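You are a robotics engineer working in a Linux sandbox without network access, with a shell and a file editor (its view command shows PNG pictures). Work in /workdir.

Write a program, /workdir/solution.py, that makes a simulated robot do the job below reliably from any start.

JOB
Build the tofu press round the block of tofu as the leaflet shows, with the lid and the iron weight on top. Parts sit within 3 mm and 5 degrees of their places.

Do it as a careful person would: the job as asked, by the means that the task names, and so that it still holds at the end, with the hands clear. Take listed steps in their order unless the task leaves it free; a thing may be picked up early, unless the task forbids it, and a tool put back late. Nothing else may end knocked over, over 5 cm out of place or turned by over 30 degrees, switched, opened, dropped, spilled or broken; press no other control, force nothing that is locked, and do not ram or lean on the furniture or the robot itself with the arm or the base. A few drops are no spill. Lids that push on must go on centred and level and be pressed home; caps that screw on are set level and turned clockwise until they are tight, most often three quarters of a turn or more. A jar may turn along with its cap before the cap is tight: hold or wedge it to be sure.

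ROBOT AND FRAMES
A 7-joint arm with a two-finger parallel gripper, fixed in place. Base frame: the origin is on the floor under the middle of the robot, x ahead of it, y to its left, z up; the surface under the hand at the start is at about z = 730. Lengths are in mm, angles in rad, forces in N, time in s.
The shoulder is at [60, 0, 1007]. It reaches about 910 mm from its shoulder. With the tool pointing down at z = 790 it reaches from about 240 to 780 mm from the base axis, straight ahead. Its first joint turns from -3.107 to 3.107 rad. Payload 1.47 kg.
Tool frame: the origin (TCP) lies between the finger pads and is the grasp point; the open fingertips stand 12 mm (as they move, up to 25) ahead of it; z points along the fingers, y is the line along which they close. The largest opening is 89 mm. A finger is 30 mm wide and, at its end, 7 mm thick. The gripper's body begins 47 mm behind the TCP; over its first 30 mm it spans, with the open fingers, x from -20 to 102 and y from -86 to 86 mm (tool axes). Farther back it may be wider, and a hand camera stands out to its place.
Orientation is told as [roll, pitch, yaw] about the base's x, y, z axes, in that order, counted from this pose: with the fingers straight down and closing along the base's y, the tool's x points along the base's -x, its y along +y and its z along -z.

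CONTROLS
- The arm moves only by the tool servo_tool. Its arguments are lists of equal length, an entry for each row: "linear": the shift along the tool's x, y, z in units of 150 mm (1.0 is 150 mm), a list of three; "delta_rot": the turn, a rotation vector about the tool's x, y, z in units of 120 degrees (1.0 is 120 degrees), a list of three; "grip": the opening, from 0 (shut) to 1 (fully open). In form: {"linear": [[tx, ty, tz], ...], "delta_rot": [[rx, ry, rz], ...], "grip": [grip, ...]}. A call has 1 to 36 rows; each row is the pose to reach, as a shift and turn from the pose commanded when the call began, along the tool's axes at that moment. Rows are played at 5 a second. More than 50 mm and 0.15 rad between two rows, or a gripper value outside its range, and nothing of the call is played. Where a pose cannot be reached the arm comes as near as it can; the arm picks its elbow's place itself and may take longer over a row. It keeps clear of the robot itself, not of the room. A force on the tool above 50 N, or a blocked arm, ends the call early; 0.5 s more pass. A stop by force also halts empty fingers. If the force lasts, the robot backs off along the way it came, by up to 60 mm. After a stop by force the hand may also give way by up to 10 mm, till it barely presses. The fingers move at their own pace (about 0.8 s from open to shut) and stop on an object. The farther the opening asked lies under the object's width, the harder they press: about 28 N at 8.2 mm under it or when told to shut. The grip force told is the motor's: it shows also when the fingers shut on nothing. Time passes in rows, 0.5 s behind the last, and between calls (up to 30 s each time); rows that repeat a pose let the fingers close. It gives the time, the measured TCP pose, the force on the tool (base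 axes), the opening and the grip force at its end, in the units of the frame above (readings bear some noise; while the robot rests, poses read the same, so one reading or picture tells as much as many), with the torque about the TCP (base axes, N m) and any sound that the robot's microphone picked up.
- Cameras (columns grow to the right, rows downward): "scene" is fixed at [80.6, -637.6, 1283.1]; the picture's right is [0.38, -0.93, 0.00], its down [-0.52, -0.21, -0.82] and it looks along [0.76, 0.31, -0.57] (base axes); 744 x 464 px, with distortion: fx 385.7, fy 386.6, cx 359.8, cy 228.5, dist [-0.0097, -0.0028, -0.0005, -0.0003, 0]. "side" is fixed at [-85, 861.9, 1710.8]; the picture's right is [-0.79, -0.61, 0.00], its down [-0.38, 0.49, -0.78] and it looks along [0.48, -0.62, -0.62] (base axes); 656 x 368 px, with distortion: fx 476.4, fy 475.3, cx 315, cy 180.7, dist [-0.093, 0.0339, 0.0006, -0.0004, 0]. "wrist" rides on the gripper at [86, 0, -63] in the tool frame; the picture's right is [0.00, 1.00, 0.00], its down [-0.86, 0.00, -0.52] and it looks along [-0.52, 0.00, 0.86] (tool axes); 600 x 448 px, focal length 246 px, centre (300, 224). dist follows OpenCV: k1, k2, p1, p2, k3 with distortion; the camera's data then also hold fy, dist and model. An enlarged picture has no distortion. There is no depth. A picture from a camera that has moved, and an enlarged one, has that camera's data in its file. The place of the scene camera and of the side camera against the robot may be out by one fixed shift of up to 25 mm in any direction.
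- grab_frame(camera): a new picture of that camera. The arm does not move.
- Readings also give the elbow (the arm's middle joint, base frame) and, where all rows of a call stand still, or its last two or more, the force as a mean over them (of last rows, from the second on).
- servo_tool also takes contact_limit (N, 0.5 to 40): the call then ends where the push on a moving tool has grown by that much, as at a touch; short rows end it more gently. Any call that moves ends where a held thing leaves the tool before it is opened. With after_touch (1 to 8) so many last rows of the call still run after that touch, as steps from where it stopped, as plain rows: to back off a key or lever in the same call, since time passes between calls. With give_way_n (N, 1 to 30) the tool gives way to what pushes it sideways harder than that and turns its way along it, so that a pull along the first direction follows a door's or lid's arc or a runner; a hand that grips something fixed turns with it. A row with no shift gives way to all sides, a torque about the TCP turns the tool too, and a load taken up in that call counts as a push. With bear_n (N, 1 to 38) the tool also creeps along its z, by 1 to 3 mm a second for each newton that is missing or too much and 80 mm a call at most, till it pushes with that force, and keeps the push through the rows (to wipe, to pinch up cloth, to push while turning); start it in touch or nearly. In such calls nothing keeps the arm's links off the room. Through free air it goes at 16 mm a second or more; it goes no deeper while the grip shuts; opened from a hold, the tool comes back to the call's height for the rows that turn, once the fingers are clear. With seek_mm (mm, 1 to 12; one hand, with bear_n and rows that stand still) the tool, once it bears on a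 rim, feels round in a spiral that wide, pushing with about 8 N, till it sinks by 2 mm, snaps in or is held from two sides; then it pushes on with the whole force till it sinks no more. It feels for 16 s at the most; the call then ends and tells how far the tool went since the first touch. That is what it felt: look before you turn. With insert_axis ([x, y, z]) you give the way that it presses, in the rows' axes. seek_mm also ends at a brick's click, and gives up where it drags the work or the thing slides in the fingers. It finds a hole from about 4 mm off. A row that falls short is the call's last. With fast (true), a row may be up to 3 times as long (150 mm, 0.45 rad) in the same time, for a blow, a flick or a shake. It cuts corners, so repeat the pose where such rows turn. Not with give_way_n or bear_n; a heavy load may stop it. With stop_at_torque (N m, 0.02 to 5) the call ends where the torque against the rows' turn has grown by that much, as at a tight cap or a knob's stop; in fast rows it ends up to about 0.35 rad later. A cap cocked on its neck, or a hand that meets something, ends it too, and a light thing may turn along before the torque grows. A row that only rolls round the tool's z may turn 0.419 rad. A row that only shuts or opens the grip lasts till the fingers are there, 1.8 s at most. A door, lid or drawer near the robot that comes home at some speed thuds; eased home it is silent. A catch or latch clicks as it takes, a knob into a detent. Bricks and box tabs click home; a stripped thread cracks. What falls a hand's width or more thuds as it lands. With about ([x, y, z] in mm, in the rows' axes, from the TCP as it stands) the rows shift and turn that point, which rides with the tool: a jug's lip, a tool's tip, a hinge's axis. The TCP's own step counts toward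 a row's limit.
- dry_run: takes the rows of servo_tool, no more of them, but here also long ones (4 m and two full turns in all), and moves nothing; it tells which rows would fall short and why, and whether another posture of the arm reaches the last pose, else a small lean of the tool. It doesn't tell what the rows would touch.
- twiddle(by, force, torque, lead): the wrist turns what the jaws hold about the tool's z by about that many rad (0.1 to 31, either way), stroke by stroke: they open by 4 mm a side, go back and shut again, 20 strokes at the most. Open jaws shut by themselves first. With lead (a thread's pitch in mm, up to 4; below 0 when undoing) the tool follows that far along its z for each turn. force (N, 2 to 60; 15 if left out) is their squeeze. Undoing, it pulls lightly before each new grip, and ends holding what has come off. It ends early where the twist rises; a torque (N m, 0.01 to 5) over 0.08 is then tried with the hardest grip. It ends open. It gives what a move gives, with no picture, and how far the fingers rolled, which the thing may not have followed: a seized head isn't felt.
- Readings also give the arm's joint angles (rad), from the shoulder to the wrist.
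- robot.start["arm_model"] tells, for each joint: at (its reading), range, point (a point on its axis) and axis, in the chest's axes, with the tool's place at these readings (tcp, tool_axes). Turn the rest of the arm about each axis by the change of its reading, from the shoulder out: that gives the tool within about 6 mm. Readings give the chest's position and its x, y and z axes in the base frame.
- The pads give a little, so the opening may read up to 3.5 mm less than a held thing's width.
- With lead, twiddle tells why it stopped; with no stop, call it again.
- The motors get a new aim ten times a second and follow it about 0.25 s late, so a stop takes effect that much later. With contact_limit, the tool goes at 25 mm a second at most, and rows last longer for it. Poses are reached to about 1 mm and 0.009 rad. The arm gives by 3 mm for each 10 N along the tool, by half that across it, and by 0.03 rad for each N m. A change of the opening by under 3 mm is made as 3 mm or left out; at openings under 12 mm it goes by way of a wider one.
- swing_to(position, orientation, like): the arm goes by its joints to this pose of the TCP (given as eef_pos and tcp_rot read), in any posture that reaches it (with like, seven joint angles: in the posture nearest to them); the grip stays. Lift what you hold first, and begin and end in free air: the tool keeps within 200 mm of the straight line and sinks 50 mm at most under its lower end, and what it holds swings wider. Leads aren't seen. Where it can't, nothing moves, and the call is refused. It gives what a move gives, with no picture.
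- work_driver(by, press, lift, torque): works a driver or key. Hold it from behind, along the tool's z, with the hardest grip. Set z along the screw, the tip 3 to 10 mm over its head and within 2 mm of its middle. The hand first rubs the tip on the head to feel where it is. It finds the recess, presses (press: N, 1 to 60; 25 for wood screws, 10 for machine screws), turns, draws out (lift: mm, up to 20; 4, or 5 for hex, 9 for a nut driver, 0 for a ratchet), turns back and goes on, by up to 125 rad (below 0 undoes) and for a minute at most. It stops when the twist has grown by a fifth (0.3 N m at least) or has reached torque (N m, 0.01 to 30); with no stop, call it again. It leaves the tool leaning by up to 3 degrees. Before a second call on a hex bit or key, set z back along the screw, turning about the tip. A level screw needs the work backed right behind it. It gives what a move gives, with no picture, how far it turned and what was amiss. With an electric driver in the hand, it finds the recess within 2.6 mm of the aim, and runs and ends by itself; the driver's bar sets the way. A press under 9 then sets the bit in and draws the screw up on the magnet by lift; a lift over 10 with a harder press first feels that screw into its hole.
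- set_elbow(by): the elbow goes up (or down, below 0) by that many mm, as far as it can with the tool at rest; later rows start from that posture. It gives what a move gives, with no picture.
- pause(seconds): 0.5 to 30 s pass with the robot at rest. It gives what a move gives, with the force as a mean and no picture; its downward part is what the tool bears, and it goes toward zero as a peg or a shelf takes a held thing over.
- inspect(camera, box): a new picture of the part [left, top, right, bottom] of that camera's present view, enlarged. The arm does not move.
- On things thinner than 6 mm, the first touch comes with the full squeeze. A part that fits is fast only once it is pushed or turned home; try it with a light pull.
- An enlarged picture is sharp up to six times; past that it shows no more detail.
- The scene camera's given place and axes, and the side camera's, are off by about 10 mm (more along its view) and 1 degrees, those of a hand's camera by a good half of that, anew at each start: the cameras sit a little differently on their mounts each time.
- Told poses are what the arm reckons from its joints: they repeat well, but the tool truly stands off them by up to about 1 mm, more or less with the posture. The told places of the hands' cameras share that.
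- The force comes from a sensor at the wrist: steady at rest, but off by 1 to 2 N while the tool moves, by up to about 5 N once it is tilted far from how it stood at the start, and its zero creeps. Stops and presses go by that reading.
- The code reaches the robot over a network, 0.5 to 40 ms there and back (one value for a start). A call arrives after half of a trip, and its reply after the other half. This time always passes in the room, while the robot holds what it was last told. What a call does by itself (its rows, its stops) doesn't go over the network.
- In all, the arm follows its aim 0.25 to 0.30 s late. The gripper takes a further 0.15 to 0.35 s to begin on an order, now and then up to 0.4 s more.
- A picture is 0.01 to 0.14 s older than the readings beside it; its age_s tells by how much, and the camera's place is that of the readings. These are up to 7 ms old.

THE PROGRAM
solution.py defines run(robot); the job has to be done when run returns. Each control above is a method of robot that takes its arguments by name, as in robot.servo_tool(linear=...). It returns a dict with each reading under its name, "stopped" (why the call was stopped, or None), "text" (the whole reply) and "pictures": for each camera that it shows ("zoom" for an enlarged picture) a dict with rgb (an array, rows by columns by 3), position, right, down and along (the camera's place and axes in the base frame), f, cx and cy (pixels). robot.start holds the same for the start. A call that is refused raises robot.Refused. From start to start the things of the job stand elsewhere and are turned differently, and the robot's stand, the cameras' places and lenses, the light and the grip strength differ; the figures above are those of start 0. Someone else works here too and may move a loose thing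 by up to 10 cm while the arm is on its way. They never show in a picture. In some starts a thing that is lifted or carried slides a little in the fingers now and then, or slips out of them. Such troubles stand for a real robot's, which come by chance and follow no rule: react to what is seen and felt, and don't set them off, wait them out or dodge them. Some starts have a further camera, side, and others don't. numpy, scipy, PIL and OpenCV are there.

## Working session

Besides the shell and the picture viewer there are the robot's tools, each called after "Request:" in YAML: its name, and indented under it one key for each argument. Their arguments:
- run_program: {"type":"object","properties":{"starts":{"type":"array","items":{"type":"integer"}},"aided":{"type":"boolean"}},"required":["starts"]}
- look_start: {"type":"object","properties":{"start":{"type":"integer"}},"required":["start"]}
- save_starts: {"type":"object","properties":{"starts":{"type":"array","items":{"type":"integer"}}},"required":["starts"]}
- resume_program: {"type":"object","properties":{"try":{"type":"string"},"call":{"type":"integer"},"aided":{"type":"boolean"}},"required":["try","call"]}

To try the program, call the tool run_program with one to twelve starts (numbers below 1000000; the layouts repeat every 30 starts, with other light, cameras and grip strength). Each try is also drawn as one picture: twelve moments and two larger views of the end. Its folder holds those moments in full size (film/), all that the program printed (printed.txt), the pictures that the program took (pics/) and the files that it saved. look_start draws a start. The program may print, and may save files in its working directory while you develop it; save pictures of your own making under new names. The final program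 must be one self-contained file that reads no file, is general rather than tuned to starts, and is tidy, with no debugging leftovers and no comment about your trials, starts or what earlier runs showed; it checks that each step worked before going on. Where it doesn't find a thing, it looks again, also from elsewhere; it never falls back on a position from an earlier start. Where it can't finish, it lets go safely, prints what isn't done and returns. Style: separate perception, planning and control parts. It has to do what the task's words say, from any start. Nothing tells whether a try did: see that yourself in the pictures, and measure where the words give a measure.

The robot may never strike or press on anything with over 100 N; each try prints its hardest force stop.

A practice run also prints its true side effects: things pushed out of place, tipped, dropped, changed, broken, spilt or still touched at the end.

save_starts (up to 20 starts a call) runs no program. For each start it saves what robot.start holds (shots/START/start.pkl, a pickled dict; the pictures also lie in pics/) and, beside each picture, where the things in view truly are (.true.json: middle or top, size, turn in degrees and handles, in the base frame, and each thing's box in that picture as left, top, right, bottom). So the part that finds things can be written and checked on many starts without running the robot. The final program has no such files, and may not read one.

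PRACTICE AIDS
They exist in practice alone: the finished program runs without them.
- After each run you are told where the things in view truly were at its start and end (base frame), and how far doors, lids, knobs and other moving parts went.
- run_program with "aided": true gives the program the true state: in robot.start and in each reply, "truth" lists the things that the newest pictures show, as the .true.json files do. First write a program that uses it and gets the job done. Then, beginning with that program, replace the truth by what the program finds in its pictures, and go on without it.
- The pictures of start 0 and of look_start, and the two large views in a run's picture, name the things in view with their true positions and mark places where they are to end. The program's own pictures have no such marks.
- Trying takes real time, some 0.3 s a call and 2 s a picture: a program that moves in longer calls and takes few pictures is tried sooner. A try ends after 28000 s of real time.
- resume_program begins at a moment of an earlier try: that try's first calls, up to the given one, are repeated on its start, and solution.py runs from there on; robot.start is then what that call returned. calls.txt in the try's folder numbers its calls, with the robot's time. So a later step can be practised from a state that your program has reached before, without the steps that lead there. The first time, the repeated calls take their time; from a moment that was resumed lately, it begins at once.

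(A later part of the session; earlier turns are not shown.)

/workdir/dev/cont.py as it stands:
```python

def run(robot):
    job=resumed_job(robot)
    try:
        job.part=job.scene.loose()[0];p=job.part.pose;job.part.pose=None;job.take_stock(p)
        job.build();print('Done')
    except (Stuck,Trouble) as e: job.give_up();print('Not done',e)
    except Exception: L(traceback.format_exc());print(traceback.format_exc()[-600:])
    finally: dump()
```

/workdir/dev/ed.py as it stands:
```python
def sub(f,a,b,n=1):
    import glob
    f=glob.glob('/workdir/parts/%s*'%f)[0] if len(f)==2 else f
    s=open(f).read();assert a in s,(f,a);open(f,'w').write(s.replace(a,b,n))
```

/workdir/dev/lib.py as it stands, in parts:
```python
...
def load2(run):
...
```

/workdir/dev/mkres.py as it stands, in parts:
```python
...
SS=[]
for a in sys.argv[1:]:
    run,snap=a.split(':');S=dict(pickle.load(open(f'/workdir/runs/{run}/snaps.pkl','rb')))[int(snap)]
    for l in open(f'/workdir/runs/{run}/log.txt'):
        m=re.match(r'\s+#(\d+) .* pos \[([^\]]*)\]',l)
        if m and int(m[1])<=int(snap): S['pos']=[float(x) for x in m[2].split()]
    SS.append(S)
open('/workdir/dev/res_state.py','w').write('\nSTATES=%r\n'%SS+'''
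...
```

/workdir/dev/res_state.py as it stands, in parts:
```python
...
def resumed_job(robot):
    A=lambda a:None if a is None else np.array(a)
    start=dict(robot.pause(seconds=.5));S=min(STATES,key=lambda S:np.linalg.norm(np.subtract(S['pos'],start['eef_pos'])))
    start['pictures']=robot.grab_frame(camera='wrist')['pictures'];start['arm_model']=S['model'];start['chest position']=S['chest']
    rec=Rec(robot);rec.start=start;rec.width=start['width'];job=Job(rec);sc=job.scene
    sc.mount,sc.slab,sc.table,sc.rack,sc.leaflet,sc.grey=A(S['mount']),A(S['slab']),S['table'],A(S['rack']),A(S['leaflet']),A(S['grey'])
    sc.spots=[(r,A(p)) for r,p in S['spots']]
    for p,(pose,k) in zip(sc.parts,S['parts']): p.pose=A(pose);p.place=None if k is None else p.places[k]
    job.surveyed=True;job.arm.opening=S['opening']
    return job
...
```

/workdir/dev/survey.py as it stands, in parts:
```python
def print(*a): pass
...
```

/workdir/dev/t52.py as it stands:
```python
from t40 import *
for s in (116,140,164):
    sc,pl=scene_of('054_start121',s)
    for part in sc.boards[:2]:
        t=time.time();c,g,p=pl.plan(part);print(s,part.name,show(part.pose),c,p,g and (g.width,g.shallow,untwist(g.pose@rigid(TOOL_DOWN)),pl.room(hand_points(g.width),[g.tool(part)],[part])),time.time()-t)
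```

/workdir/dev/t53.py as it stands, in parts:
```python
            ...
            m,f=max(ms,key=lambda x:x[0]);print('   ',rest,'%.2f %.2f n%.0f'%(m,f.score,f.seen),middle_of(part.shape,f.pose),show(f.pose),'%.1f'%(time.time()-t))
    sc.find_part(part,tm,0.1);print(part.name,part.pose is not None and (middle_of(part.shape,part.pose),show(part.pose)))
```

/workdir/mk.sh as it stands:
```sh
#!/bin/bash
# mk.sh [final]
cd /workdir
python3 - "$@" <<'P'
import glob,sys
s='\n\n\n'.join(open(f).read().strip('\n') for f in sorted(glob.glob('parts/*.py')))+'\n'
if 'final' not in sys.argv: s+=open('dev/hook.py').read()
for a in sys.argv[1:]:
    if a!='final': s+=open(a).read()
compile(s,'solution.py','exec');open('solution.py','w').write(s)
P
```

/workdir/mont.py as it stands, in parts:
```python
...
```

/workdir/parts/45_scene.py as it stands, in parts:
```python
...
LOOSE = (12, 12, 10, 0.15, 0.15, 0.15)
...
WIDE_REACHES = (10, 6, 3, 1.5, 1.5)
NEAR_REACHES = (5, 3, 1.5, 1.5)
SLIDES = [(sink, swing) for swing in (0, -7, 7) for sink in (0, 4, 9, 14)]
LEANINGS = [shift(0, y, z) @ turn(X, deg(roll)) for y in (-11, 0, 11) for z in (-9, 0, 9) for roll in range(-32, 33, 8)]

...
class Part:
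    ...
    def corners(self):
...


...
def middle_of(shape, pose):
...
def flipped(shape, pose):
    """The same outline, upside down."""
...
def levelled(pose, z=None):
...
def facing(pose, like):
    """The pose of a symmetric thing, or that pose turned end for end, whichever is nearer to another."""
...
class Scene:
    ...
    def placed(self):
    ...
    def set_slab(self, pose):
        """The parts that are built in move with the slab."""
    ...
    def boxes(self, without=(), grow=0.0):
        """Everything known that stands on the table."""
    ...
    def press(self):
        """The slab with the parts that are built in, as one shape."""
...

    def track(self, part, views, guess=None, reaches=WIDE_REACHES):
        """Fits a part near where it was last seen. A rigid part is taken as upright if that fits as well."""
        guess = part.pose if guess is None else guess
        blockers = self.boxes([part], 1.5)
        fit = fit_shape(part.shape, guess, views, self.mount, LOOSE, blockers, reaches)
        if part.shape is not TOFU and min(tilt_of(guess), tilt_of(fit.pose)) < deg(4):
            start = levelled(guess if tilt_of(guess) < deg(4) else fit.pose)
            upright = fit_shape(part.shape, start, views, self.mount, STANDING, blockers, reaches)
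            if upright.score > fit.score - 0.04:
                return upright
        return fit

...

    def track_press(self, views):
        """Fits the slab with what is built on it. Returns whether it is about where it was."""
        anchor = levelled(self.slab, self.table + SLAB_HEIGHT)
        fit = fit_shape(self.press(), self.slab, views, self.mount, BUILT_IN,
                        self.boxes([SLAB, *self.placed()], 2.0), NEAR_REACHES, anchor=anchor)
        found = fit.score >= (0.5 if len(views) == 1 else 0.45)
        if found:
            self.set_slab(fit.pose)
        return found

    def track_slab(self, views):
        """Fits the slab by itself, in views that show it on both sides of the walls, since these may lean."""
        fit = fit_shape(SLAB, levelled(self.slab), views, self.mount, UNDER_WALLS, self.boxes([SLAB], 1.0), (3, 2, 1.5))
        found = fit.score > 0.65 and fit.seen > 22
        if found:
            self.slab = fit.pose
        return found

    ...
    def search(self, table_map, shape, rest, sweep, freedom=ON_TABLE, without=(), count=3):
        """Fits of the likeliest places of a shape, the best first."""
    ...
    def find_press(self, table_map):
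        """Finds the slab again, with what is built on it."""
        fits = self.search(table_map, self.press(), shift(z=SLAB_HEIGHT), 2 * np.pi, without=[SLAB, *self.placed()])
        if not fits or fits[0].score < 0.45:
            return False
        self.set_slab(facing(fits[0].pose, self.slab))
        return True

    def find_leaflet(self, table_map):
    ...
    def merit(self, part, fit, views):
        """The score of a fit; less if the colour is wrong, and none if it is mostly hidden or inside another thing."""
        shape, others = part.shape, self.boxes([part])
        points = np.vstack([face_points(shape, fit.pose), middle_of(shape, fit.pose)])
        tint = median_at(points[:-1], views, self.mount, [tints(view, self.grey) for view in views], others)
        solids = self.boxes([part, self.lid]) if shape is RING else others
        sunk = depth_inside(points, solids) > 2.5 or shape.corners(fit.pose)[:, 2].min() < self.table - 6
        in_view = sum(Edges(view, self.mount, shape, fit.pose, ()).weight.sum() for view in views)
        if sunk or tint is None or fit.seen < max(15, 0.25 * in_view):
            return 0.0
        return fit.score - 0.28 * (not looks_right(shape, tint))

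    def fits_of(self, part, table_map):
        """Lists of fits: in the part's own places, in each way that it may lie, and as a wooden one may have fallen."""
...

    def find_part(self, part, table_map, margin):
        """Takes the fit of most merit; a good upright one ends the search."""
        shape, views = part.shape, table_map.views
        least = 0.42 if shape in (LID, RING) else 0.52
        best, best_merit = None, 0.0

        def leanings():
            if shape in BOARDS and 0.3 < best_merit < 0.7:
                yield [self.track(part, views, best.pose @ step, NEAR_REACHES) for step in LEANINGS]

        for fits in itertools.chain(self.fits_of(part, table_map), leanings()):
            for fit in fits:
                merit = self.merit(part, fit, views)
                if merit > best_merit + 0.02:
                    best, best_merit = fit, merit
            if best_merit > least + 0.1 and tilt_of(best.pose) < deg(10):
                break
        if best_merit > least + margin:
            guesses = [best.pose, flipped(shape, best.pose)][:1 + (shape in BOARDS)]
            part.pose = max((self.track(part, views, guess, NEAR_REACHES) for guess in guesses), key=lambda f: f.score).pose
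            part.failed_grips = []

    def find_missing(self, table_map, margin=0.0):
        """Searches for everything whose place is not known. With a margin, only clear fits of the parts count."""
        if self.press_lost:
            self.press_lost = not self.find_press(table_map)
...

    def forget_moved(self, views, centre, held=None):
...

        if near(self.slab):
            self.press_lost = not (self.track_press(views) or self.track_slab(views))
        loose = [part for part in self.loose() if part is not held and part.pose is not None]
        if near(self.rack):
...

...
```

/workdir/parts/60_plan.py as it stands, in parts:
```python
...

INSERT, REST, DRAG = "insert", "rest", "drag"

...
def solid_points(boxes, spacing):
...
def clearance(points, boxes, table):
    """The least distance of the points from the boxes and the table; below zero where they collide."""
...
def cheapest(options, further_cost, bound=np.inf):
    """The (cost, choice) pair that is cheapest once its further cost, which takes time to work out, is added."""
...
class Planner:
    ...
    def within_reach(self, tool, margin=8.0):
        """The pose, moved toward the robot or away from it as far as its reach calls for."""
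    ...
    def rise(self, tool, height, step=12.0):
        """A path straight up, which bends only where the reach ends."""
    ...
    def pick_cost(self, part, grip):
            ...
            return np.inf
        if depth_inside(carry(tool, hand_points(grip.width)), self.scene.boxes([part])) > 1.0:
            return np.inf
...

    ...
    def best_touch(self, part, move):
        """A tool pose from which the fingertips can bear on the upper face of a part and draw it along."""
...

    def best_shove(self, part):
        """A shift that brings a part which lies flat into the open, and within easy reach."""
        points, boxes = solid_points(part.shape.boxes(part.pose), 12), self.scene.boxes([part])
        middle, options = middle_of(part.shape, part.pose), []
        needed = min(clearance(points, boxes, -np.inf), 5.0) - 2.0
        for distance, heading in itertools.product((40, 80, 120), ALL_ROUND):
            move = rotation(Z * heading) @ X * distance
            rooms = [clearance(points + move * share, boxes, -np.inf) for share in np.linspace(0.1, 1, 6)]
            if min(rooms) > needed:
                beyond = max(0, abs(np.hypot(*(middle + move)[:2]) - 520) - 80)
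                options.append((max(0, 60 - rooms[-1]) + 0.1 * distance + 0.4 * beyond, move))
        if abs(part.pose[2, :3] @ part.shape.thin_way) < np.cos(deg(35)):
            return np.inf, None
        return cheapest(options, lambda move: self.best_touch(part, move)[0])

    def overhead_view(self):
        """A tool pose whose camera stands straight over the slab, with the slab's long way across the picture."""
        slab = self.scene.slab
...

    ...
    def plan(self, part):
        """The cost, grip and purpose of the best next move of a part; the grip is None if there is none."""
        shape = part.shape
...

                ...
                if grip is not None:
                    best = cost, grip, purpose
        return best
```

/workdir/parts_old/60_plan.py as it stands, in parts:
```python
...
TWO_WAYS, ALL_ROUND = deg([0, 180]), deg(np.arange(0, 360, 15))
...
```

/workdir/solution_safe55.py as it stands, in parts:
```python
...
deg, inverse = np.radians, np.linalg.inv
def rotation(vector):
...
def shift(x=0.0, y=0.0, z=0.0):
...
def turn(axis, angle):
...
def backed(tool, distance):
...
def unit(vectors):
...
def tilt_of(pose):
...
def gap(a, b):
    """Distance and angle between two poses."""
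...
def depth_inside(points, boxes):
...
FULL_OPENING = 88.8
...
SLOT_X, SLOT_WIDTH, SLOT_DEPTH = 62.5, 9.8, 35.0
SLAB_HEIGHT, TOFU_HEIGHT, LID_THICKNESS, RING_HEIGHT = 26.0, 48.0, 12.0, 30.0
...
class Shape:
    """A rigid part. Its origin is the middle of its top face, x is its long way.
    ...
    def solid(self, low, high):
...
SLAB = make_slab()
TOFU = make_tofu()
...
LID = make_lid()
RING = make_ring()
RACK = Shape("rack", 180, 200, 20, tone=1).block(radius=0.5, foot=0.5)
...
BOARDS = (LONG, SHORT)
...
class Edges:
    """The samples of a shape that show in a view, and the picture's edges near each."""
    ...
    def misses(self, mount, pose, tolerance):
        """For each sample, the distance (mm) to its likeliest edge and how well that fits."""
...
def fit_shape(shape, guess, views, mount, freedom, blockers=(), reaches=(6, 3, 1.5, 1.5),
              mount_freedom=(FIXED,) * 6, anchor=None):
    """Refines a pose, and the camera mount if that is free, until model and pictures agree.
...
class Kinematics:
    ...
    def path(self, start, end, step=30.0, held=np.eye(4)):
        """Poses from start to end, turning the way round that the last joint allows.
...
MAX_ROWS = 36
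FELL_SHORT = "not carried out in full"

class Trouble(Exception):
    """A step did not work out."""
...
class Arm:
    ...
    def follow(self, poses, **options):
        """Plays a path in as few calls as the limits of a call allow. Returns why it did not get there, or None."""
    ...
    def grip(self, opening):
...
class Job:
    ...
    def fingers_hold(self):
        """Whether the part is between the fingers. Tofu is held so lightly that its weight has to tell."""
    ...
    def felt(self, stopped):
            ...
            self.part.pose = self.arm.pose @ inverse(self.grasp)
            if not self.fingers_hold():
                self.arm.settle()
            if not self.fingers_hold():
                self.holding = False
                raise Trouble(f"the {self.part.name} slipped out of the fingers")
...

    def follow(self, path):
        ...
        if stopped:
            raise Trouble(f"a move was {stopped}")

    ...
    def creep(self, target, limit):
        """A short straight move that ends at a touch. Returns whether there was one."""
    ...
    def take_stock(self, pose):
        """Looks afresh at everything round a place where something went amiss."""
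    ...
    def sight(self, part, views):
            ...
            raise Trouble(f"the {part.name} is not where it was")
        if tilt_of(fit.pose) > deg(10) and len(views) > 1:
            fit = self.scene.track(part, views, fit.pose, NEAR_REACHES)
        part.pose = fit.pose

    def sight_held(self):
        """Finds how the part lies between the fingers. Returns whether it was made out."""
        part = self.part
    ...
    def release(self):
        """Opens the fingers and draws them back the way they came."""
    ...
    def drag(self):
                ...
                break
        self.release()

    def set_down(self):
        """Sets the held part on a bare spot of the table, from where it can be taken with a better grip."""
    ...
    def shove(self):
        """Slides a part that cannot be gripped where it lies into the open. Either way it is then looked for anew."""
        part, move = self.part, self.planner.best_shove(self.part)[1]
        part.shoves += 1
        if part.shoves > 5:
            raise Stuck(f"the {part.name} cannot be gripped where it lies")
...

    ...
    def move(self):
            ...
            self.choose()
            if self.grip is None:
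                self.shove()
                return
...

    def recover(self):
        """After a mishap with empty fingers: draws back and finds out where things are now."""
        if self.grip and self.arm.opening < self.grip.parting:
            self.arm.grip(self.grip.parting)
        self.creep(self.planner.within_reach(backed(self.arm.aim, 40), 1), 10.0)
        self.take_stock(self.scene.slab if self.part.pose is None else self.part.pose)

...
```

```bash
cd /workdir/dev && export PYTHONPATH=$PYTHONPATH:/workdir:/workdir/dev && cat > /tmp/e3.py <<'P'
from ed import sub
s=open('/workdir/parts/45_scene.py').read()
a=s.index('    def find_part(');b=s.index('    def find_missing(')
s=s[:a]+'''    def leaning_fits(self, part, views, ranking):
        """Fits of a board whose top edge is where one of the best fits so far has it, but which leans otherwise."""
        tops = []
        for merit, pose in ranking:
            if merit > 0.25 and tilt_of(pose) < deg(60) and all(gap(pose, top)[0] > 7 for top in tops):
                tops.append(levelled(pose))
        return [fit_shape(part.shape, top @ leaning, views, self.mount, LOOSE, self.boxes([part], 1.5), NEAR_REACHES)
                for top in tops[:4] for leaning in LEANINGS]

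    def find_part(self, part, table_map, margin):
        """Takes the fit of most merit, with a slight preference for the earlier ones; a good upright one ends the search."""
        shape, views, ranking = part.shape, table_map.views, []
        least = 0.42 if shape in (LID, RING) else 0.52

        def rank(fits):
            ranking[:] = [(merit + 0.02 * (index == 0), pose) for index, (merit, pose) in enumerate(ranking)]
            ranking.extend((self.merit(part, fit, views), fit.pose) for fit in fits)
            ranking.sort(key=lambda entry: -entry[0])

        for fits in self.fits_of(part, table_map):
            rank(fits)
'''+s[b:]
P
cat > /tmp/e3.py <<'P'
from ed import sub
s=open('/workdir/parts/45_scene.py').read()
a=s.index('    def find_part(');b=s.index('    def find_missing(')
s=s[:a]+'''    def leaning_fits(self, part, views, ranking):
        """Fits of a board whose top edge is where one of the best fits so far has it, but which leans otherwise."""
        tops = []
        for merit, pose in ranking:
            if merit > 0.25 and tilt_of(pose) < deg(60) and all(gap(pose, top)[0] > 7 for top in tops):
                tops.append(levelled(pose))
        return [fit_shape(part.shape, top @ leaning, views, self.mount, LOOSE, self.boxes([part], 1.5), NEAR_REACHES)
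                for top in tops[:4] for leaning in LEANINGS]

    def ranked(self, part, views, fits, ranking):
        """The (merit, pose) pairs of earlier and new fits, the best first. A new one must be clearly better to lead."""
        merged = sorted([*ranking, *((self.merit(part, fit, views), fit.pose) for fit in fits)], key=lambda pair: -pair[0])
        return merged if merged[0][0] > ranking[0][0] + 0.02 else [ranking[0], *merged]

    def find_part(self, part, table_map, margin):
        """Takes the fit of most merit; a good upright one ends the search."""
        shape, views, ranking = part.shape, table_map.views, [(0.0, None)]
        least = 0.42 if shape in (LID, RING) else 0.52
        for fits in self.fits_of(part, table_map):
            ranking = self.ranked(part, views, fits, ranking)
            if ranking[0][0] > least + 0.1 and tilt_of(ranking[0][1]) < deg(10):
                break
        if shape in BOARDS and ranking[0][0] < 0.7:
            ranking = self.ranked(part, views, self.leaning_fits(part, views, ranking), ranking)
        merit, pose = ranking[0]
        if merit > least + margin:
            guesses = [pose, flipped(shape, pose)][:1 + (shape in BOARDS)]
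            part.pose = max((self.track(part, views, guess, NEAR_REACHES) for guess in guesses), key=lambda f: f.score).pose
            part.failed_grips = []

'''+s[b:]
open('/workdir/parts/45_scene.py','w').write(s)
sub('45','''LEANINGS = [shift(0, y, z) @ turn(X, deg(roll)) for y in (-11, 0, 11) for z in (-9, 0, 9) for roll in range(-32, 33, 8)]''','''LEANINGS = [shift(0, y, z) @ turn(X, deg(roll)) for y, z in ((0, 0), (-7, -4), (7, -4)) for roll in range(-54, 55, 9)]''')
sub('45','''        solids = self.boxes([part, self.lid]) if shape is RING else others
        sunk = depth_inside(points, solids) > 2.5 or shape.corners(fit.pose)[:, 2].min() < self.table - 6
''','''        solids = self.boxes([part, self.lid]) if shape is RING else others
        sunk = depth_inside(points, solids) > 2.5 or shape.corners(fit.pose)[:, 2].min() < self.table - 6
''')
P
python3 /tmp/e3.py; sed -i "s/sc.find_part(part,tm,0.1);print(part.name,/t=time.time();sc.find_part(part,tm,0.1 if len(views)<6 else 0);print(part.name,'%.1fs'%(time.time()-t),/" t53.py
(python3 t53.py 054_start120 192 207 216 3,4 | grep -v "^    \|^{"; python3 t53.py 054_start120 192 218 238 3,4 | grep -v "^    \|^{") & (python3 t53.py 054_start120 192 240 259 3,4 | grep -v "^    \|^{"; python3 t53.py 054_start121 116 86 95 1,2 | grep -v "^    \|^{"); wait
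```

```text
3 [178, 182, 185, 188, 192, 210, 213, 216, 221, 224, 228, 231, 234, 238, 242, 245]
short board 13.2s (array([605.539, 337.871, 783.005]), '[619.18 329.81 814.21] yaw 58.43 tilt 26.92')
short board 15.9s (array([614.577, 319.038, 773.292]), '[618.84 316.25 807.92] yaw 58.23 tilt 8.36')
6 [210, 213, 216, 221, 224, 228, 231, 234, 238, 242, 245, 249, 252, 255, 259, 263, 266, 270, 273, 276, 280]
short board 16.5s (array([605.509, 337.444, 782.093]), '[619.10 329.05 813.23] yaw -121.48 tilt 27.16')
short board 11.8s (array([614.093, 318.634, 771.774]), '[618.92 315.53 806.30] yaw 58.52 tilt 9.43')
3 [88, 91, 94, 99, 102, 106, 109, 112, 116]
long board 8.5s (array([584.981, 462.935, 777.335]), '[581.32 460.98 738.56] yaw 118.31 tilt 173.90')
long board 6.4s (array([554.398, 448.527, 775.913]), '[578.97 461.89 803.09] yaw 118.31 tilt 45.82')
6 [188, 192, 210, 213, 216, 221, 224, 228, 231, 234, 238, 242, 245, 249, 252, 255, 259, 263, 266]
short board 18.6s (array([605.362, 337.597, 782.383]), '[618.88 329.28 813.58] yaw 58.41 tilt 26.97')
short board 19.8s (array([612.071, 320.251, 773.289]), '[618.96 315.99 807.34] yaw 58.30 tilt 13.38')
```

```bash
cd /workdir/dev && export PYTHONPATH=$PYTHONPATH:/workdir:/workdir/dev && cat > t55.py <<'P'
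from lib import *
import os
for d in sorted(sum((glob.glob('/workdir/runs/'+a) for a in sys.argv[1:]),[])):
    run=os.path.basename(d)
    try: P,F=load2(run)
    except Exception as e: continue
    out=[];last=None
    for f in F:
        if f['who']=='track' and f['name'] in('long board','short board') and len(f['views'])==1 and P[f['views'][0]]['zoom'] and f['freedom']==LOOSE:
            sh=f['shape'];g=fit_shape(sh,flipped(sh,f['pose']),f['V'],f['mount'],LOOSE,f['blockers'],NEAR_REACHES)
            out.append('%s%.0f:%.2f/%.2f'%(sh.name[0],np.degrees(tilt_of(f['pose'])),f['score'],g.score)+('!!' if g.score>f['score']-.02 else ''))
    print(run,' '.join(out[:24]));del P,F
P
python3 t55.py '053*' '054_start10*' 054_start93 054_start120
```

```text
053_start100 l0:0.92/0.95!! l1:0.92/0.97!! l1:0.91/0.94!! l0:0.88/0.93!! s1:0.92/0.32 s2:0.98/0.43 s1:0.98/0.32 s2:0.98/0.42
053_start101 l1:0.84/0.95!! l1:0.90/0.96!! l0:0.87/0.68 l0:0.79/0.52 s1:0.97/0.39 s1:0.95/0.47 s1:0.98/0.45 s1:0.94/0.45
053_start102 l1:0.88/0.96!! l0:0.93/0.98!! l2:0.82/0.81!! l2:0.89/0.51 s1:0.98/0.42 s1:0.98/0.42 s2:0.98/0.43 s1:0.99/0.41 s0:0.98/0.40 s0:0.99/0.41
053_start103 l0:0.92/0.97!! l0:0.93/0.97!! l0:0.92/0.96!! l1:0.93/0.97!! s2:0.94/0.40 s1:0.98/0.41 s2:0.66/0.35 s2:0.98/0.45
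053_start93 l1:0.93/0.96!! l1:0.92/0.95!! l0:0.93/0.97!! l1:0.92/0.95!! s1:0.98/0.32 s2:0.98/0.32 s0:0.99/0.29 s1:0.96/0.40
053_start94 l2:0.90/0.97!! l2:0.89/0.97!! l1:0.90/0.98!! l0:0.93/0.98!! s0:0.98/0.41 s2:0.97/0.28 s0:0.99/0.39 s2:0.98/0.29
054_start100 l1:0.92/0.97!! l0:0.90/0.97!! l0:0.92/0.96!! l1:0.91/0.96!! s1:0.90/0.38 s2:0.98/0.44 s1:0.67/0.29 s2:0.98/0.45 s90:0.94/0.64 s90:0.96/0.72 s90:0.97/0.67 s1:0.96/0.32 s2:0.96/0.28
054_start104 l1:0.89/0.93!! l1:0.93/0.94!! l0:0.83/0.61 l0:0.80/0.83!! s2:0.98/0.30 s2:0.98/0.38 s1:0.98/0.30 s1:0.98/0.40
054_start105 l0:0.90/0.97!! l1:0.92/0.97!! l0:0.90/0.94!! l0:0.93/0.97!! l90:0.93/0.67 l90:0.96/0.67 l90:0.97/0.67 l90:0.92/0.63 l90:0.92/0.59 l90:0.95/0.55 l0:0.86/0.91!! l0:0.90/0.94!! s1:0.98/0.36 s1:0.97/0.42 s1:0.98/0.43 s0:0.98/0.41
054_start106 l2:0.82/0.40 l1:0.91/0.96!! l1:0.90/0.92!! l1:0.92/0.95!! l176:0.42/0.51!! l178:0.94/0.91 l179:0.95/0.91 l90:0.88/0.67 l90:0.92/0.63 l90:0.92/0.64 l88:0.69/0.61 l90:0.90/0.61 l90:0.94/0.52 l1:0.88/0.92!! l0:0.90/0.90!! s4:0.98/0.32 s2:0.97/0.31 s4:0.98/0.32 s4:0.97/0.30
054_start107 l2:0.91/0.94!! l1:0.87/0.95!! l2:0.87/0.48 l1:0.88/0.95!!
054_start108 l1:0.86/0.96!! l0:0.86/0.95!! l1:0.84/0.95!! l0:0.86/0.96!! s1:0.95/0.41 s1:0.96/0.43 s1:0.87/0.45 s2:0.98/0.45
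054_start109 l2:0.88/0.95!! l1:0.88/0.95!! l1:0.87/0.93!! l1:0.85/0.96!! s6:0.68/0.29 s3:0.98/0.29 l90:0.96/0.67 l90:0.95/0.61 l90:0.96/0.56 l90:0.95/0.64 l90:0.94/0.61 l90:0.97/0.56 l0:0.88/0.85 l0:0.86/0.78 l2:0.87/0.87!! l1:0.85/0.96!! l2:0.87/0.95!! l1:0.85/0.96!! l175:0.93/0.87 l175:0.94/0.88 l90:0.89/0.57 l90:0.91/0.60 l90:0.90/0.56 l0:0.89/0.93!!
054_start120 l1:0.90/0.91!! l0:0.91/0.93!! l2:0.89/0.94!! l1:0.88/0.92!! s1:0.97/0.41 s1:0.97/0.40 s8:0.95/0.27 s11:0.69/0.25
054_start93 l1:0.93/0.95!! l1:0.90/0.94!! l1:0.92/0.96!! l1:0.92/0.95!! s0:0.99/0.30 s1:0.98/0.36 s1:0.99/0.29 s1:0.98/0.29 s90:0.82/0.56 s90:0.93/0.68 s90:0.90/0.63 s0:0.80/0.26 s0:0.84/0.44
```

```bash
cd /workdir/dev && export PYTHONPATH=$PYTHONPATH:/workdir:/workdir/dev && cat > /tmp/e4.py <<'P'
from ed import sub
sub('20','''    board.solid((-end, -face, min(floor, back)), (end, face, max(floor, back)))
    return board
''','''    board.solid((-end, -face, min(floor, back)), (end, face, max(floor, back)))
    x, _, z = board.samples[:, :3].T
    board.slots = Shape(name, *board.size)
    board.slots.samples = board.samples[(np.abs(np.abs(x) - slot_x) < SLOT_WIDTH / 2 + bevel + 0.1) & (z != back)]
    board.slots.solids = board.solids
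    return board
''')
P
python3 /tmp/e4.py; cat > t55.py <<'P'
from lib import *
import os
def ev(sh,pose,views,mount,bl):
    t=n=0
    for v in views:
        e=Edges(v,mount,sh.slots,pose,bl)
        if len(e):
            e.search(2.0);t+=e.weight@e.misses(mount,pose,1.2)[1];n+=e.weight.sum()
    return '%.2f(%d)'%(t/(n+1e-9),n)
for d in sorted(sum((glob.glob('/workdir/runs/'+a) for a in sys.argv[1:]),[])):
    run=os.path.basename(d)
    try: P,F=load2(run)
    except Exception as e: continue
    out=[];wide=[]
    for f in F:
        if f['who']=='track' and f['name'] in('long board','short board') and f['freedom']==LOOSE and f['score']>.6:
            sh=f['shape'];a=(f['V'],f['mount'],f['blockers'])
            s='%s%.0f:%s/%s'%(sh.name[0],np.degrees(tilt_of(f['pose'])),ev(sh,f['pose'],*a),ev(sh,flipped(sh,f['pose']),*a))
            (out if P[f['views'][0]]['zoom'] else wide).append(s)
    print(run,' '.join(out[:18:2]));print('    wide',' '.join(wide[:14]));del P,F
P
python3 t55.py '053_start10[02]' '054_start10*' 054_start93 054_start120 054_start121
```

```text
053_start100 l0:0.83(65)/0.28(10) l1:0.82(64)/0.29(9) s1:0.94(5)/0.40(69) s1:0.99(5)/0.39(69)
    wide 
053_start102 l1:0.77(55)/0.98(5) l2:0.80(59)/0.47(5) s1:1.00(5)/0.39(70) s2:0.99(8)/0.40(70) s0:1.00(5)/0.39(69)
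    wide s0:0.55(37)/0.16(192)
054_start100 l1:0.84(63)/0.94(5) l0:0.84(65)/0.39(8) s1:0.98(5)/0.38(70) s1:0.99(5)/0.38(70) s90:0.87(36)/0.14(57) s90:0.86(78)/0.17(91) s90:0.89(112)/0.17(125) s2:0.92(17)/0.39(63)
    wide s90:0.17(125)/0.73(142) s97:0.52(200)/0.08(141) s92:0.63(182)/0.15(125) s90:0.17(123)/0.73(142)
054_start104 l1:0.76(59)/0.75(5) l0:0.85(59)/0.45(10) s2:0.99(8)/0.40(70) s1:0.99(7)/0.40(73)
    wide 
054_start105 l0:0.79(58)/0.97(5) l0:0.80(60)/0.97(5) l90:0.83(41)/0.06(49) l90:0.85(93)/0.05(99) l90:0.89(143)/0.05(149) l90:0.81(50)/0.02(59) l90:0.87(40)/0.02(59) l0:0.68(57)/0.34(10) s1:0.95(5)/0.39(70)
    wide s0:0.74(55)/0.14(188) s0:0.65(65)/0.11(223) l96:0.62(142)/0.13(198) l90:0.19(152)/0.74(137) l96:0.62(142)/0.12(198) l90:0.19(152)/0.74(137)
054_start106 l2:0.78(62)/0.81(6) l1:0.82(70)/0.28(17) l178:0.93(5)/0.68(54) l179:0.96(10)/0.78(105) l90:0.77(59)/0.05(59) l90:0.81(51)/0.05(51) l88:0.61(71)/0.02(54) l90:0.64(117)/0.03(113) l90:0.66(159)/0.03(172)
    wide l0:0.63(180)/0.41(27) s0:0.69(42)/0.18(204) s0:0.65(53)/0.12(222) l0:0.54(176)/0.30(31) l179:0.26(31)/0.50(175) l180:0.25(31)/0.52(169) s0:0.65(42)/0.19(202) s0:0.66(52)/0.11(218) s1:0.74(41)/0.08(138) s0:0.82(48)/0.08(182) l92:0.65(139)/0.07(170) l89:0.09(160)/0.64(139) l92:0.64(139)/0.08(172) l89:0.09(160)/0.65(139)
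054_start107 l2:0.84(59)/0.87(5) l2:0.83(64)/0.93(10)
    wide s1:0.62(36)/0.15(128) s0:0.55(21)/0.12(72) l67:0.61(201)/0.04(164) l67:0.62(201)/0.03(164)
054_start108 l1:0.68(54)/0.76(5) l1:0.68(54)/0.27(8) s1:1.00(5)/0.35(59) s1:0.40(8)/0.36(65)
    wide 
054_start109 l2:0.80(68)/0.39(7) l1:0.76(60)/0.25(10) s6:0.93(14)/0.41(73) l90:0.92(52)/0.02(45) l90:0.89(100)/0.03(104) l90:0.88(140)/0.03(163) l90:0.85(48)/0.03(58) l90:0.90(40)/0.04(58) l0:0.78(60)/0.35(11)
    wide l9:0.39(370)/0.18(109) l173:0.19(107)/0.35(369) l9:0.39(370)/0.18(108) l171:0.20(109)/0.37(371) l9:0.38(370)/0.18(109) l171:0.19(108)/0.37(371) l90:0.45(189)/0.19(166) l173:0.45(18)/0.40(148) l90:0.45(189)/0.19(166) l173:0.34(21)/0.38(175) s101:0.64(145)/0.15(168) s101:0.65(149)/0.15(163) l179:0.25(34)/0.49(93) l89:0.61(148)/0.10(145)
054_start120 l1:0.83(57)/0.98(5) l2:0.82(54)/0.95(5) s1:0.99(5)/0.37(66) s8:0.99(8)/0.29(57)
    wide s0:0.47(31)/0.20(164) s0:0.61(46)/0.10(305) s0:0.62(46)/0.09(305)
054_start121 l1:0.75(70)/0.48(6) l8:0.84(53)/0.00(0) l8:0.83(54)/0.23(2) l9:0.81(50)/0.38(1) l9:0.84(55)/0.77(2) l9:0.85(52)/0.00(0) l9:0.85(49)/0.00(0) l8:0.86(52)/0.28(1) l8:0.85(48)/0.00(0)
    wide s1:0.62(51)/0.12(218) s0:0.48(59)/0.13(223) l6:0.53(241)/0.18(49) l46:0.50(310)/0.04(168) l46:0.50(312)/0.04(168) l7:0.58(154)/0.41(2) l45:0.52(207)/0.05(120) s1:0.67(49)/0.16(217) s1:0.44(61)/0.11(223) l7:0.57(152)/0.06(2) l46:0.52(211)/0.06(124) s1:0.65(49)/0.15(217) s0:0.44(61)/0.10(223) l8:0.55(152)/0.58(2)
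054_start93 l1:0.89(66)/0.87(6) l1:0.85(70)/0.91(5) s0:1.00(7)/0.41(70) s1:1.00(6)/0.39(73) s90:0.87(54)/0.14(56) s90:0.86(98)/0.17(97) s90:0.83(149)/0.16(137) s0:0.78(18)/0.30(62)
    wide s90:0.16(145)/0.68(181) s90:0.68(173)/0.17(137) s90:0.68(173)/0.17(137) s90:0.16(145)/0.68(181)
```

```bash
cd /workdir/dev && export PYTHONPATH=$PYTHONPATH:/workdir:/workdir/dev && cat > /tmp/e5.py <<'P'
from ed import sub
sub('45','''    def track(self, part, views, guess=None, reaches=WIDE_REACHES):
        """Fits a part near where it was last seen. A rigid part is taken as upright if that fits as well."""
        guess = part.pose if guess is None else guess
        blockers = self.boxes([part], 1.5)
        fit = fit_shape(part.shape, guess, views, self.mount, LOOSE, blockers, reaches)
        if part.shape is not TOFU''','''    def is_upended(self, board, fit, views, blockers):
        """Whether the views show a board's slots on the other side from where the fit has them."""
        def evidence(pose):
            total = 0.0
            for edges in filter(len, (Edges(view, self.mount, board.slots, pose, blockers) for view in views)):
                edges.search(2.0)
                total += edges.weight @ (edges.misses(self.mount, pose, 1.2)[1] - 0.5 * max(fit.score, 0.55))
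            return total

        return evidence(flipped(board, fit.pose)) > evidence(fit.pose) + 3

    def track(self, part, views, guess=None, reaches=WIDE_REACHES):
        """Fits a part near where it was last seen. A rigid part is taken as upright if that fits as well."""
        guess = part.pose if guess is None else guess
        blockers = self.boxes([part], 1.5)
        fit = fit_shape(part.shape, guess, views, self.mount, LOOSE, blockers, reaches)
        if part.shape in BOARDS and fit.score > 0.4 and self.is_upended(part.shape, fit, views, blockers):
            guess = flipped(part.shape, fit.pose)
            fit = fit_shape(part.shape, guess, views, self.mount, LOOSE, blockers, NEAR_REACHES)
        if part.shape is not TOFU''')
sub('45','''            guesses = [pose, flipped(shape, pose)][:1 + (shape in BOARDS)]
            part.pose = max((self.track(part, views, guess, NEAR_REACHES) for guess in guesses), key=lambda f: f.score).pose
            part.failed_grips = []
''','''            part.pose, part.failed_grips = self.track(part, views, pose, NEAR_REACHES).pose, []
''')
sub('80','''        if tilt_of(fit.pose) > deg(10) and len(views) > 1:
            fit = self.scene.track(part, views, fit.pose, NEAR_REACHES)
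        part.pose = fit.pose
''','''        if tilt_of(fit.pose) > deg(10) and len(views) > 1:
            fit = self.scene.track(part, views, fit.pose, NEAR_REACHES)
        turned, part.pose = gap(part.pose, fit.pose)[1], fit.pose
        if turned > deg(90):
            raise Trouble(f"the {part.name} lies the other way up")
''')
# the press still counts as found when something lies on it
sub('45','''    def track_press(self, views):''','''    def track_press(self, views, least=0.45):''')
sub('45','''        found = fit.score >= (0.5 if len(views) == 1 else 0.45)
''','''        found = fit.score >= (0.5 if len(views) == 1 else least)
''')
sub('45','''            self.press_lost = not (self.track_press(views) or self.track_slab(views))
''','''            self.press_lost = not (self.track_press(views) or self.track_slab(views, 0.42) or self.track_press(views, 0.35))
''')
sub('45','''    def track_slab(self, views):''','''    def track_slab(self, views, least=0.65):''')
sub('45','''fit.score > 0.65 and fit.seen > 22''','''fit.score > least and fit.seen > 22''')
sub('45','''        """Finds the slab again, with what is built on it."""
        fits = self.search(table_map, self.press(), shift(z=SLAB_HEIGHT), 2 * np.pi, without=[SLAB, *self.placed()])
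        if not fits or fits[0].score < 0.45:
            return False
        self.set_slab(facing(fits[0].pose, self.slab))
        return True
''','''        """Finds the slab again, with what is built on it or else by itself."""
        for shape, hiding in ((self.press(), [SLAB, *self.placed()]), (SLAB, self.placed())):
            fits = self.search(table_map, shape, shift(z=SLAB_HEIGHT), 2 * np.pi, without=hiding)
            if fits and fits[0].score > 0.45:
                self.set_slab(facing(fits[0].pose, self.slab))
                return True
        return False
''')
# fingers
sub('80','''        if not self.fingers_hold():
            raise Trouble(f"the {part.name} is not between the fingers")
''','''        if not self.fingers_hold():
            arm.grip(grip.opening)
            raise Trouble(f"the {part.name} is not between the fingers")
''')
sub('80','''    def recover(self):
        """After a mishap with empty fingers: draws back and finds out where things are now."""
        if self.grip and self.arm.opening < self.grip.parting:
            self.arm.grip(self.grip.parting)
        self.creep(self.planner.within_reach(backed(self.arm.aim, 40), 1), 10.0)
        self.take_stock''','''    def draw_back(self):
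        """Frees the fingers of whatever is still between them."""
        arm = self.arm
        if self.grip and arm.opening < self.grip.parting:
            arm.grip(min(max(self.grip.parting, arm.width + 10), FULL_OPENING))
        self.creep(self.planner.within_reach(backed(arm.aim, 40), 1), 10.0)

    def recover(self):
        """After a mishap with empty fingers: draws back and finds out where things are now."""
        self.draw_back()
        self.take_stock''')
sub('80','''                self.release()
            arm.follow(self.planner.rise(arm.aim, 100))''','''                self.release()
            self.draw_back()
            arm.follow(self.planner.rise(arm.aim, 100))''')
sub('80','''            raise Trouble(f"a move was {stopped}")''','''            raise Trouble(f"a move ended early ({stopped})")''')
sub('70','''FELL_SHORT = "not carried out in full"''','''FELL_SHORT = "it fell short"''')
sub('60','''self.scene.boxes([part])) > 1.0:''','''self.scene.boxes([part])) > 0:''')
P
python3 /tmp/e5.py; grep -n "for flip in (0, np.pi)" -A2 ../parts/40_find.py; python3 t52.py; python3 t53.py 054_start121 116 86 95 1,2 | grep -v "^    \|^{"
```

```text
186:            for flip in (0, np.pi):
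187-                yield best @ turn(X, flip) @ shift(z=shape.size[2] / 2)
116 long board [588.66 464.71 816.23] yaw 118.36 tilt 6.33 150.32443975332512 rest (np.float64(9.0), True, array([-54.1  ,   0.   ,  14.86 ,   0.   ,  -0.262,   0.   ]), np.float64(1.2786931860542157)) 2.821937322616577
116 long board [579.12 461.80 802.82] yaw 118.34 tilt 45.86 185.83098836851434 rest (np.float64(17.6), True, array([-76.2  ,  24.425, -20.854,  -1.337,   1.337,   1.122]), np.float64(6.8156188395092965)) 1.8542304039001465
140 long board [588.45 464.95 816.31] yaw 118.43 tilt 7.32 166.69294705148522 rest (np.float64(9.0), True, array([-55.54 ,   0.   ,  15.998,   0.   ,  -0.524,   0.   ]), np.float64(0.8218848157858614)) 2.801527738571167
140 long board [578.97 462.30 803.52] yaw 118.35 tilt 45.47 186.08107543502763 rest (np.float64(17.6), True, array([-76.2  ,  24.425, -20.854,  -1.337,   1.337,   1.122]), np.float64(6.504766648263954)) 2.009192705154419
164 long board [588.65 465.31 816.43] yaw 118.38 tilt 7.18 164.19093901765035 rest (np.float64(9.0), True, array([-55.54 ,   0.   ,  15.998,   0.   ,  -0.524,   0.   ]), np.float64(1.0013999690936266)) 2.8307406902313232
164 long board [579.12 462.41 803.20] yaw 118.34 tilt 45.79 186.00655431317585 rest (np.float64(17.6), True, array([-76.2  ,  24.425, -20.854,  -1.337,   1.337,   1.122]), np.float64(6.593021317129713)) 1.9691753387451172
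3 [88, 91, 94, 99, 102, 106, 109, 112, 116]
long board 8.6s (array([584.763, 462.921, 777.349]), '[588.39 464.97 816.13] yaw 118.21 tilt 6.13')
long board 5.7s (array([554.415, 448.487, 775.908]), '[579.00 461.83 803.08] yaw 118.31 tilt 45.83')
```

```bash
cd /workdir/dev && export PYTHONPATH=$PYTHONPATH:/workdir:/workdir/dev && cat > /tmp/e6.py <<'P'
from ed import sub
sub('60','''self.scene.boxes([part])) > 0:''','''self.scene.boxes([part, SLAB, RACK])) > 0:''')
s=open('/workdir/parts/60_plan.py').read()
a=s.index('    def best_shove(');b=s.index('    def overhead_view(')
s=s[:a]+'''    def best_shove(self, part):
        """A shift that brings a part into the open, and within easy reach. A board on its edge can only go lengthways."""
        points, boxes = solid_points(part.shape.boxes(part.pose), 12), self.scene.boxes([part])
        middle, options = middle_of(part.shape, part.pose), []
        needed = min(clearance(points, boxes, -np.inf), 5.0) - 2.0
        if abs(part.pose[2, :3] @ part.shape.thin_way) > np.cos(deg(35)):
            moves = [rotation(Z * heading) @ X * distance for distance in (40, 80, 120) for heading in ALL_ROUND]
        else:
            moves = [unit(part.pose[:3, 0] * (1, 1, 0)) * distance for distance in (-65, 65) if part.shape in BOARDS]
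        for move in moves:
            rooms = [clearance(points + move * share, boxes, -np.inf) for share in np.linspace(0.1, 1, 6)]
            if min(rooms) > needed:
                beyond = max(0, abs(np.hypot(*(middle + move)[:2]) - 520) - 80)
                options.append((max(0, 60 - rooms[-1]) + 0.1 * np.linalg.norm(move) + 0.4 * beyond, move))
        return cheapest(options, lambda move: self.best_touch(part, move)[0])

'''+s[b:]
open('/workdir/parts/60_plan.py','w').write(s)
sub('60','''INSERT, REST, DRAG = "insert", "rest", "drag"''','''INSERT, REST, DRAG, SHOVE = "insert", "rest", "drag", "shove"''')
sub('60','''the grip is None if there is none."""''','''one that no grip fits has to be shoved."""''')
sub('60','''                    best = cost, grip, purpose
        return best''','''                    best = cost, grip, purpose
        return best if best[1] else (1000 + self.best_shove(part)[0], None, SHOVE)''')
sub('80','''        part.shoves += 1
''','''        part.shoves, self.mishaps = part.shoves + 1, 0
''')
sub('80','''            if self.grip is None:
                self.shove()''','''            if self.purpose == SHOVE or (self.mishaps >= 4 and self.planner.best_shove(self.part)[1] is not None):
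                self.shove()''')
sub('40','''            for flip in (0, np.pi):
                yield best @ turn(X, flip) @ shift(z=shape.size[2] / 2)''','''            for flip in (0, np.pi)[:1 + (shape is LID)]:
                yield best @ turn(X, flip) @ shift(z=shape.size[2] / 2)''') if 0 else None
P
python3 /tmp/e6.py; cat >> t52.py <<'P'
        t=time.time();print('   shove',pl.best_shove(part),time.time()-t)
P
python3 t52.py; cd ..; python3 dev/mkres.py 054_start121:116 054_start120:192 054_start107:106; sed -n 174,200p runs/054_start107/log.txt | cut -c1-170; sed -n 219,226p runs/054_start120/log.txt | cut -c1-170
```

```text
116 long board [588.66 464.71 816.23] yaw 118.36 tilt 6.33 150.32443975332512 rest (np.float64(9.0), True, array([-54.1  ,   0.   ,  14.86 ,   0.   ,  -0.262,   0.   ]), np.float64(1.2786931860542157)) 3.13478684425354
   shove (np.float64(137.26164454795386), array([ 30.879, -57.197,  -0.   ])) 0.035166263580322266
116 long board [579.12 461.80 802.82] yaw 118.34 tilt 45.86 185.83098836851434 rest (np.float64(17.6), True, array([-76.2  ,  24.425, -20.854,  -1.337,   1.337,   1.122]), np.float64(6.8156188395092965)) 2.1690847873687744
   shove (np.float64(113.16670771348373), array([ 30.86 , -57.207,   0.   ])) 0.04281330108642578
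140 long board [588.45 464.95 816.31] yaw 118.43 tilt 7.32 166.69294705148522 rest (np.float64(9.0), True, array([-55.54 ,   0.   ,  15.998,   0.   ,  -0.524,   0.   ]), np.float64(0.8218848157858614)) 2.6682310104370117
   shove (np.float64(137.2708918975543), array([ 30.943, -57.162,   0.   ])) 0.03317546844482422
140 long board [578.97 462.30 803.52] yaw 118.35 tilt 45.47 186.08107543502763 rest (np.float64(17.6), True, array([-76.2  ,  24.425, -20.854,  -1.337,   1.337,   1.122]), np.float64(6.504766648263954)) 1.7881088256835938
   shove (np.float64(113.0146106317529), array([ 30.869, -57.202,   0.   ])) 0.03206467628479004
164 long board [588.65 465.31 816.43] yaw 118.38 tilt 7.18 164.19093901765035 rest (np.float64(9.0), True, array([-55.54 ,   0.   ,  15.998,   0.   ,  -0.524,   0.   ]), np.float64(1.0013999690936266)) 2.5398614406585693
   shove (np.float64(137.37145961578182), array([ 30.894, -57.189,   0.   ])) 0.026566267013549805
164 long board [579.12 462.41 803.20] yaw 118.34 tilt 45.79 186.00655431317585 rest (np.float64(17.6), True, array([-76.2  ,  24.425, -20.854,  -1.337,   1.337,   1.122]), np.float64(6.593021317129713)) 1.8598928451538086
   shove (np.float64(112.55814413586353), array([ 30.853, -57.211,   0.   ])) 0.03429675102233887
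! Trouble in insert the long board slipped out of the fingers
> recover long board
   #125 servo rows 2  t213.8 pos [607.8  52.5 930.8] F [ 0.2 -0.5 -0.4] w 20.8 gf 0.1   err (-0.32 -0.09 0.40 | 0.04 0.16 -0.01)
   #126 servo rows 11 {'contact_limit': 10.0} t216.6 pos [608.2  52.2 971. ] F [ 0.1 -0.7 -0.2] w 20.8 gf 0.1   err (0.20 0.10 0.20 | 0.04 0.16 -0.01)
> take_stock long board
> views_round long board
   #127 servo rows 10  t219.2 pos [ 584.5   53.5 1032.6] F [ 0.2 -0.2 -0.1] w 13.9 gf 0.1   err (0.00 0.15 0.11 | 0.13 0.10 -0.16)
   TRUTH long mould board [617.0, 102.0, 754.0] -66.0 tilt 66
   #130 servo rows 15  t224.1 pos [ 592.9   66.6 1032.7] F [-0.2 -0.8 -0.6] w 13.9 gf 0.1   err (-0.39 -0.14 0.03 | 0.13 -0.04 0.02)
   #133 servo rows 15  t229.0 pos [ 582.4   77.1 1032.4] F [-0.1 -0.5 -0.3] w 13.9 gf 0.1   err (-0.12 0.36 0.34 | -0.19 0.01 -0.08)
  fit233 track_press press sc 0.40 n 757 [505.63 25.73 755.50] yaw 9.72 tilt 0.16 d (0.41 -0.87 -0.33 | -0.13 0.05 -0.22) 
  fit234 track_slab slab sc 0.55 n 170 [505.41 25.59 755.59] yaw 9.88 tilt 0.03 d (0.16 -0.96 -0.25 | 0.02 0.02 -0.06) 
  fit235 forget_moved rack sc 0.65 n 226 [674.33 263.20 748.24] yaw -114.21 tilt 0.00 d (-0.99 -0.38 -1.00 | -0.00 -0.00 0.02) 
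  fit236 track long board sc 0.14 n 617 [580.80 65.17 923.12] yaw -28.57 tilt 3.21 d (-0.62 0.34 1.27 | -0.55 -2.92 -0.19) 
  fit237 track long board sc 0.13 n 614 [581.54 64.81 922.55] yaw -28.27 tilt 0.02 d (0.20 0.37 0.70 | 0.02 -0.01 0.12) 
  fit238 track short board sc 0.71 n 221 [649.18 272.00 808.11] yaw -114.16 tilt 0.57 d (1.30 -0.93 0.87 | 0.00 0.57 0.06) 
  fit239 track short board sc 0.70 n 228 [649.33 271.88 808.61] yaw -114.04 tilt 0.05 d (1.35 -0.74 1.37 | 0.02 0.04 0.18) 
  fit240 track short board sc 0.70 n 134 [601.55 293.94 807.20] yaw -114.10 tilt 0.38 d (0.83 -1.36 -0.04 | 0.00 0.38 0.12) 
  fit241 track short board sc 0.70 n 134 [601.81 293.52 807.90] yaw -113.90 tilt 0.03 d (1.11 -0.95 0.66 | 0.02 0.03 0.32) 
  fit245 search long board sc 0.54 n 486 [495.95 73.93 825.12] yaw 9.85 tilt 0.07 d (4.13 -3.94 9.44 | -0.03 -0.06 -0.34) 
  fit252 search long board sc 0.51 n 486 [494.98 73.92 824.17] yaw 9.91 tilt 0.05 d (8.97 0.25 16.49 | -0.01 -0.05 -0.28) 
  fit257 search long board sc 0.57 n 513 [581.51 85.16 763.33] yaw -65.50 tilt 72.50 d (1.17 29.16 -0.44 | -17.53 0.74 -3.26) 
  fit263 search long board sc 0.69 n 626 [583.77 86.07 769.14] yaw -65.52 tilt 66.79 d (1.28 14.96 -2.87 | -23.24 0.82 -2.89) 
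  fit269 search long board sc 0.56 n 486 [581.23 85.14 761.64] yaw -65.48 tilt 73.47 d (1.08 26.81 -7.44 | -36.55 0.17 -3.20) 
  fit275 search long board sc 0.69 n 626 [583.80 86.06 769.20] yaw -65.51 tilt 66.73 d (1.66 8.29 2.43 | -3.33 1.85 -2.47) 
  fit281 search long board sc 0.54 n 518 [496.05 73.90 825.46] yaw 9.82 tilt 2.52 d (-3.16 -2.66 -6.21 | 2.50 -0.28 -0.36) 
  fit287 track long board sc 0.56 n 524 [648.31 117.23 738.20] yaw -65.42 tilt 113.47 d (-2.29 8.73 1.66 | -4.59 0.68 -3.91) 
! Trouble in insert the short board slipped out of the fingers
> recover short board
   #160 servo rows 2  t257.4 pos [587.1 303.1 929.3] F [0.3 0.6 0. ] w 20.9 gf 0.0   err (-0.07 -0.15 -0.03 | -0.10 -0.08 0.03)
   #161 servo rows 11 {'contact_limit': 10.0} t260.2 pos [586.6 303.3 969.4] F [ 0.5  0.4 -0.1] w 20.9 gf 0.0   err (-0.25 -0.73 -0.12 | -0.10 -0.08 -0.03)
> take_stock short board
> views_round short board
   #162 servo rows 18  t264.5 pos [ 595.1  293.5 1033.1] F [ 0.4  0.2 -0.2] w 13.9 gf 0.1   err (0.68 -0.08 -0.39 | 0.19 -0.12 0.03)
   TRUTH short mould board [606.0, 338.0, 785.0] -122.0 tilt 0
```

```bash
cd /workdir && python3 - <<'P'
s=open('dev/mkres.py').read()
s=s.replace("run,snap=a.split(':');","run,snap,*call=a.split(':');").replace("int(m[1])<=int(snap)","int(m[1])<=int((call or [snap])[0])").replace("    SS.append(S)","    S['here']=bool(call);SS.append(S)").replace("job.surveyed=True;","job.surveyed=True;job.here=S['here'];")
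open('dev/mkres.py','w').write(s)
s=open('dev/cont.py').read()
s=s.replace("job.take_stock(p)","job.take_stock(job.arm.pose if job.here else p)")
open('dev/cont.py','w').write(s)
P
python3 dev/mkres.py 054_start121:116 054_start120:141:161 054_start107:106:126 && ./mk.sh dev/res_state.py dev/cont.py
```

```text
(no output)
```

Request:
resume_program:
  try: "054_start121"
  call: 116
  aided: true

```text
start 121: the program ran to its end; ended at 917 s after 385 calls; force stops 0; side effects: none; picture: runs/056_start121/film.png
truly, at the start (base frame, mm): grooved stone slab middle [467.0, 138.0, 743.0], turned -108.0 degrees; firm tofu block middle [441.0, -81.0, 762.0], turned 147.0 degrees; long mould board middle [535.0, 436.0, 777.0], turned -61.0 degrees; short mould board middle [443.0, 386.0, 773.0], turned -61.0 degrees; long mould board middle [580.0, 461.0, 777.0], turned -61.0 degrees; short mould board middle [489.0, 411.0, 773.0], turned -61.0 degrees; pressing lid middle [751.0, -153.0, 765.0], turned 135.0 degrees; iron ring weight middle [657.0, 183.0, 745.0], turned -49.0 degrees; blue tofu plate middle [498.0, -111.0, 734.0], turned -87.0 degrees
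truly, at the end (base frame, mm): grooved stone slab middle [467.0, 138.0, 743.0], turned -108.0 degrees; firm tofu block middle [467.0, 138.0, 780.0], turned -108.0 degrees; long mould board middle [432.0, 150.0, 787.0], turned -108.0 degrees; short mould board middle [487.0, 198.0, 791.0], turned 161.0 degrees; long mould board middle [502.0, 126.0, 787.0], turned 72.0 degrees; short mould board middle [447.0, 79.0, 791.0], turned 161.0 degrees; pressing lid middle [467.0, 138.0, 839.0], turned -109.0 degrees; iron ring weight middle [467.0, 138.0, 831.0], turned -93.0 degrees; blue tofu plate middle [499.0, -111.0, 734.0], turned -87.0 degrees; board holder middle [511.0, 423.0, 740.0], turned -62.0 degrees
Trying again: the long board slipped out of the fingers.
Trying again: the long board slipped out of the fingers.
Trying again: the long board is not where it was.
Trying again: the lid is not where it was.
Trying again: the lid slipped out of the fingers.
Done
```

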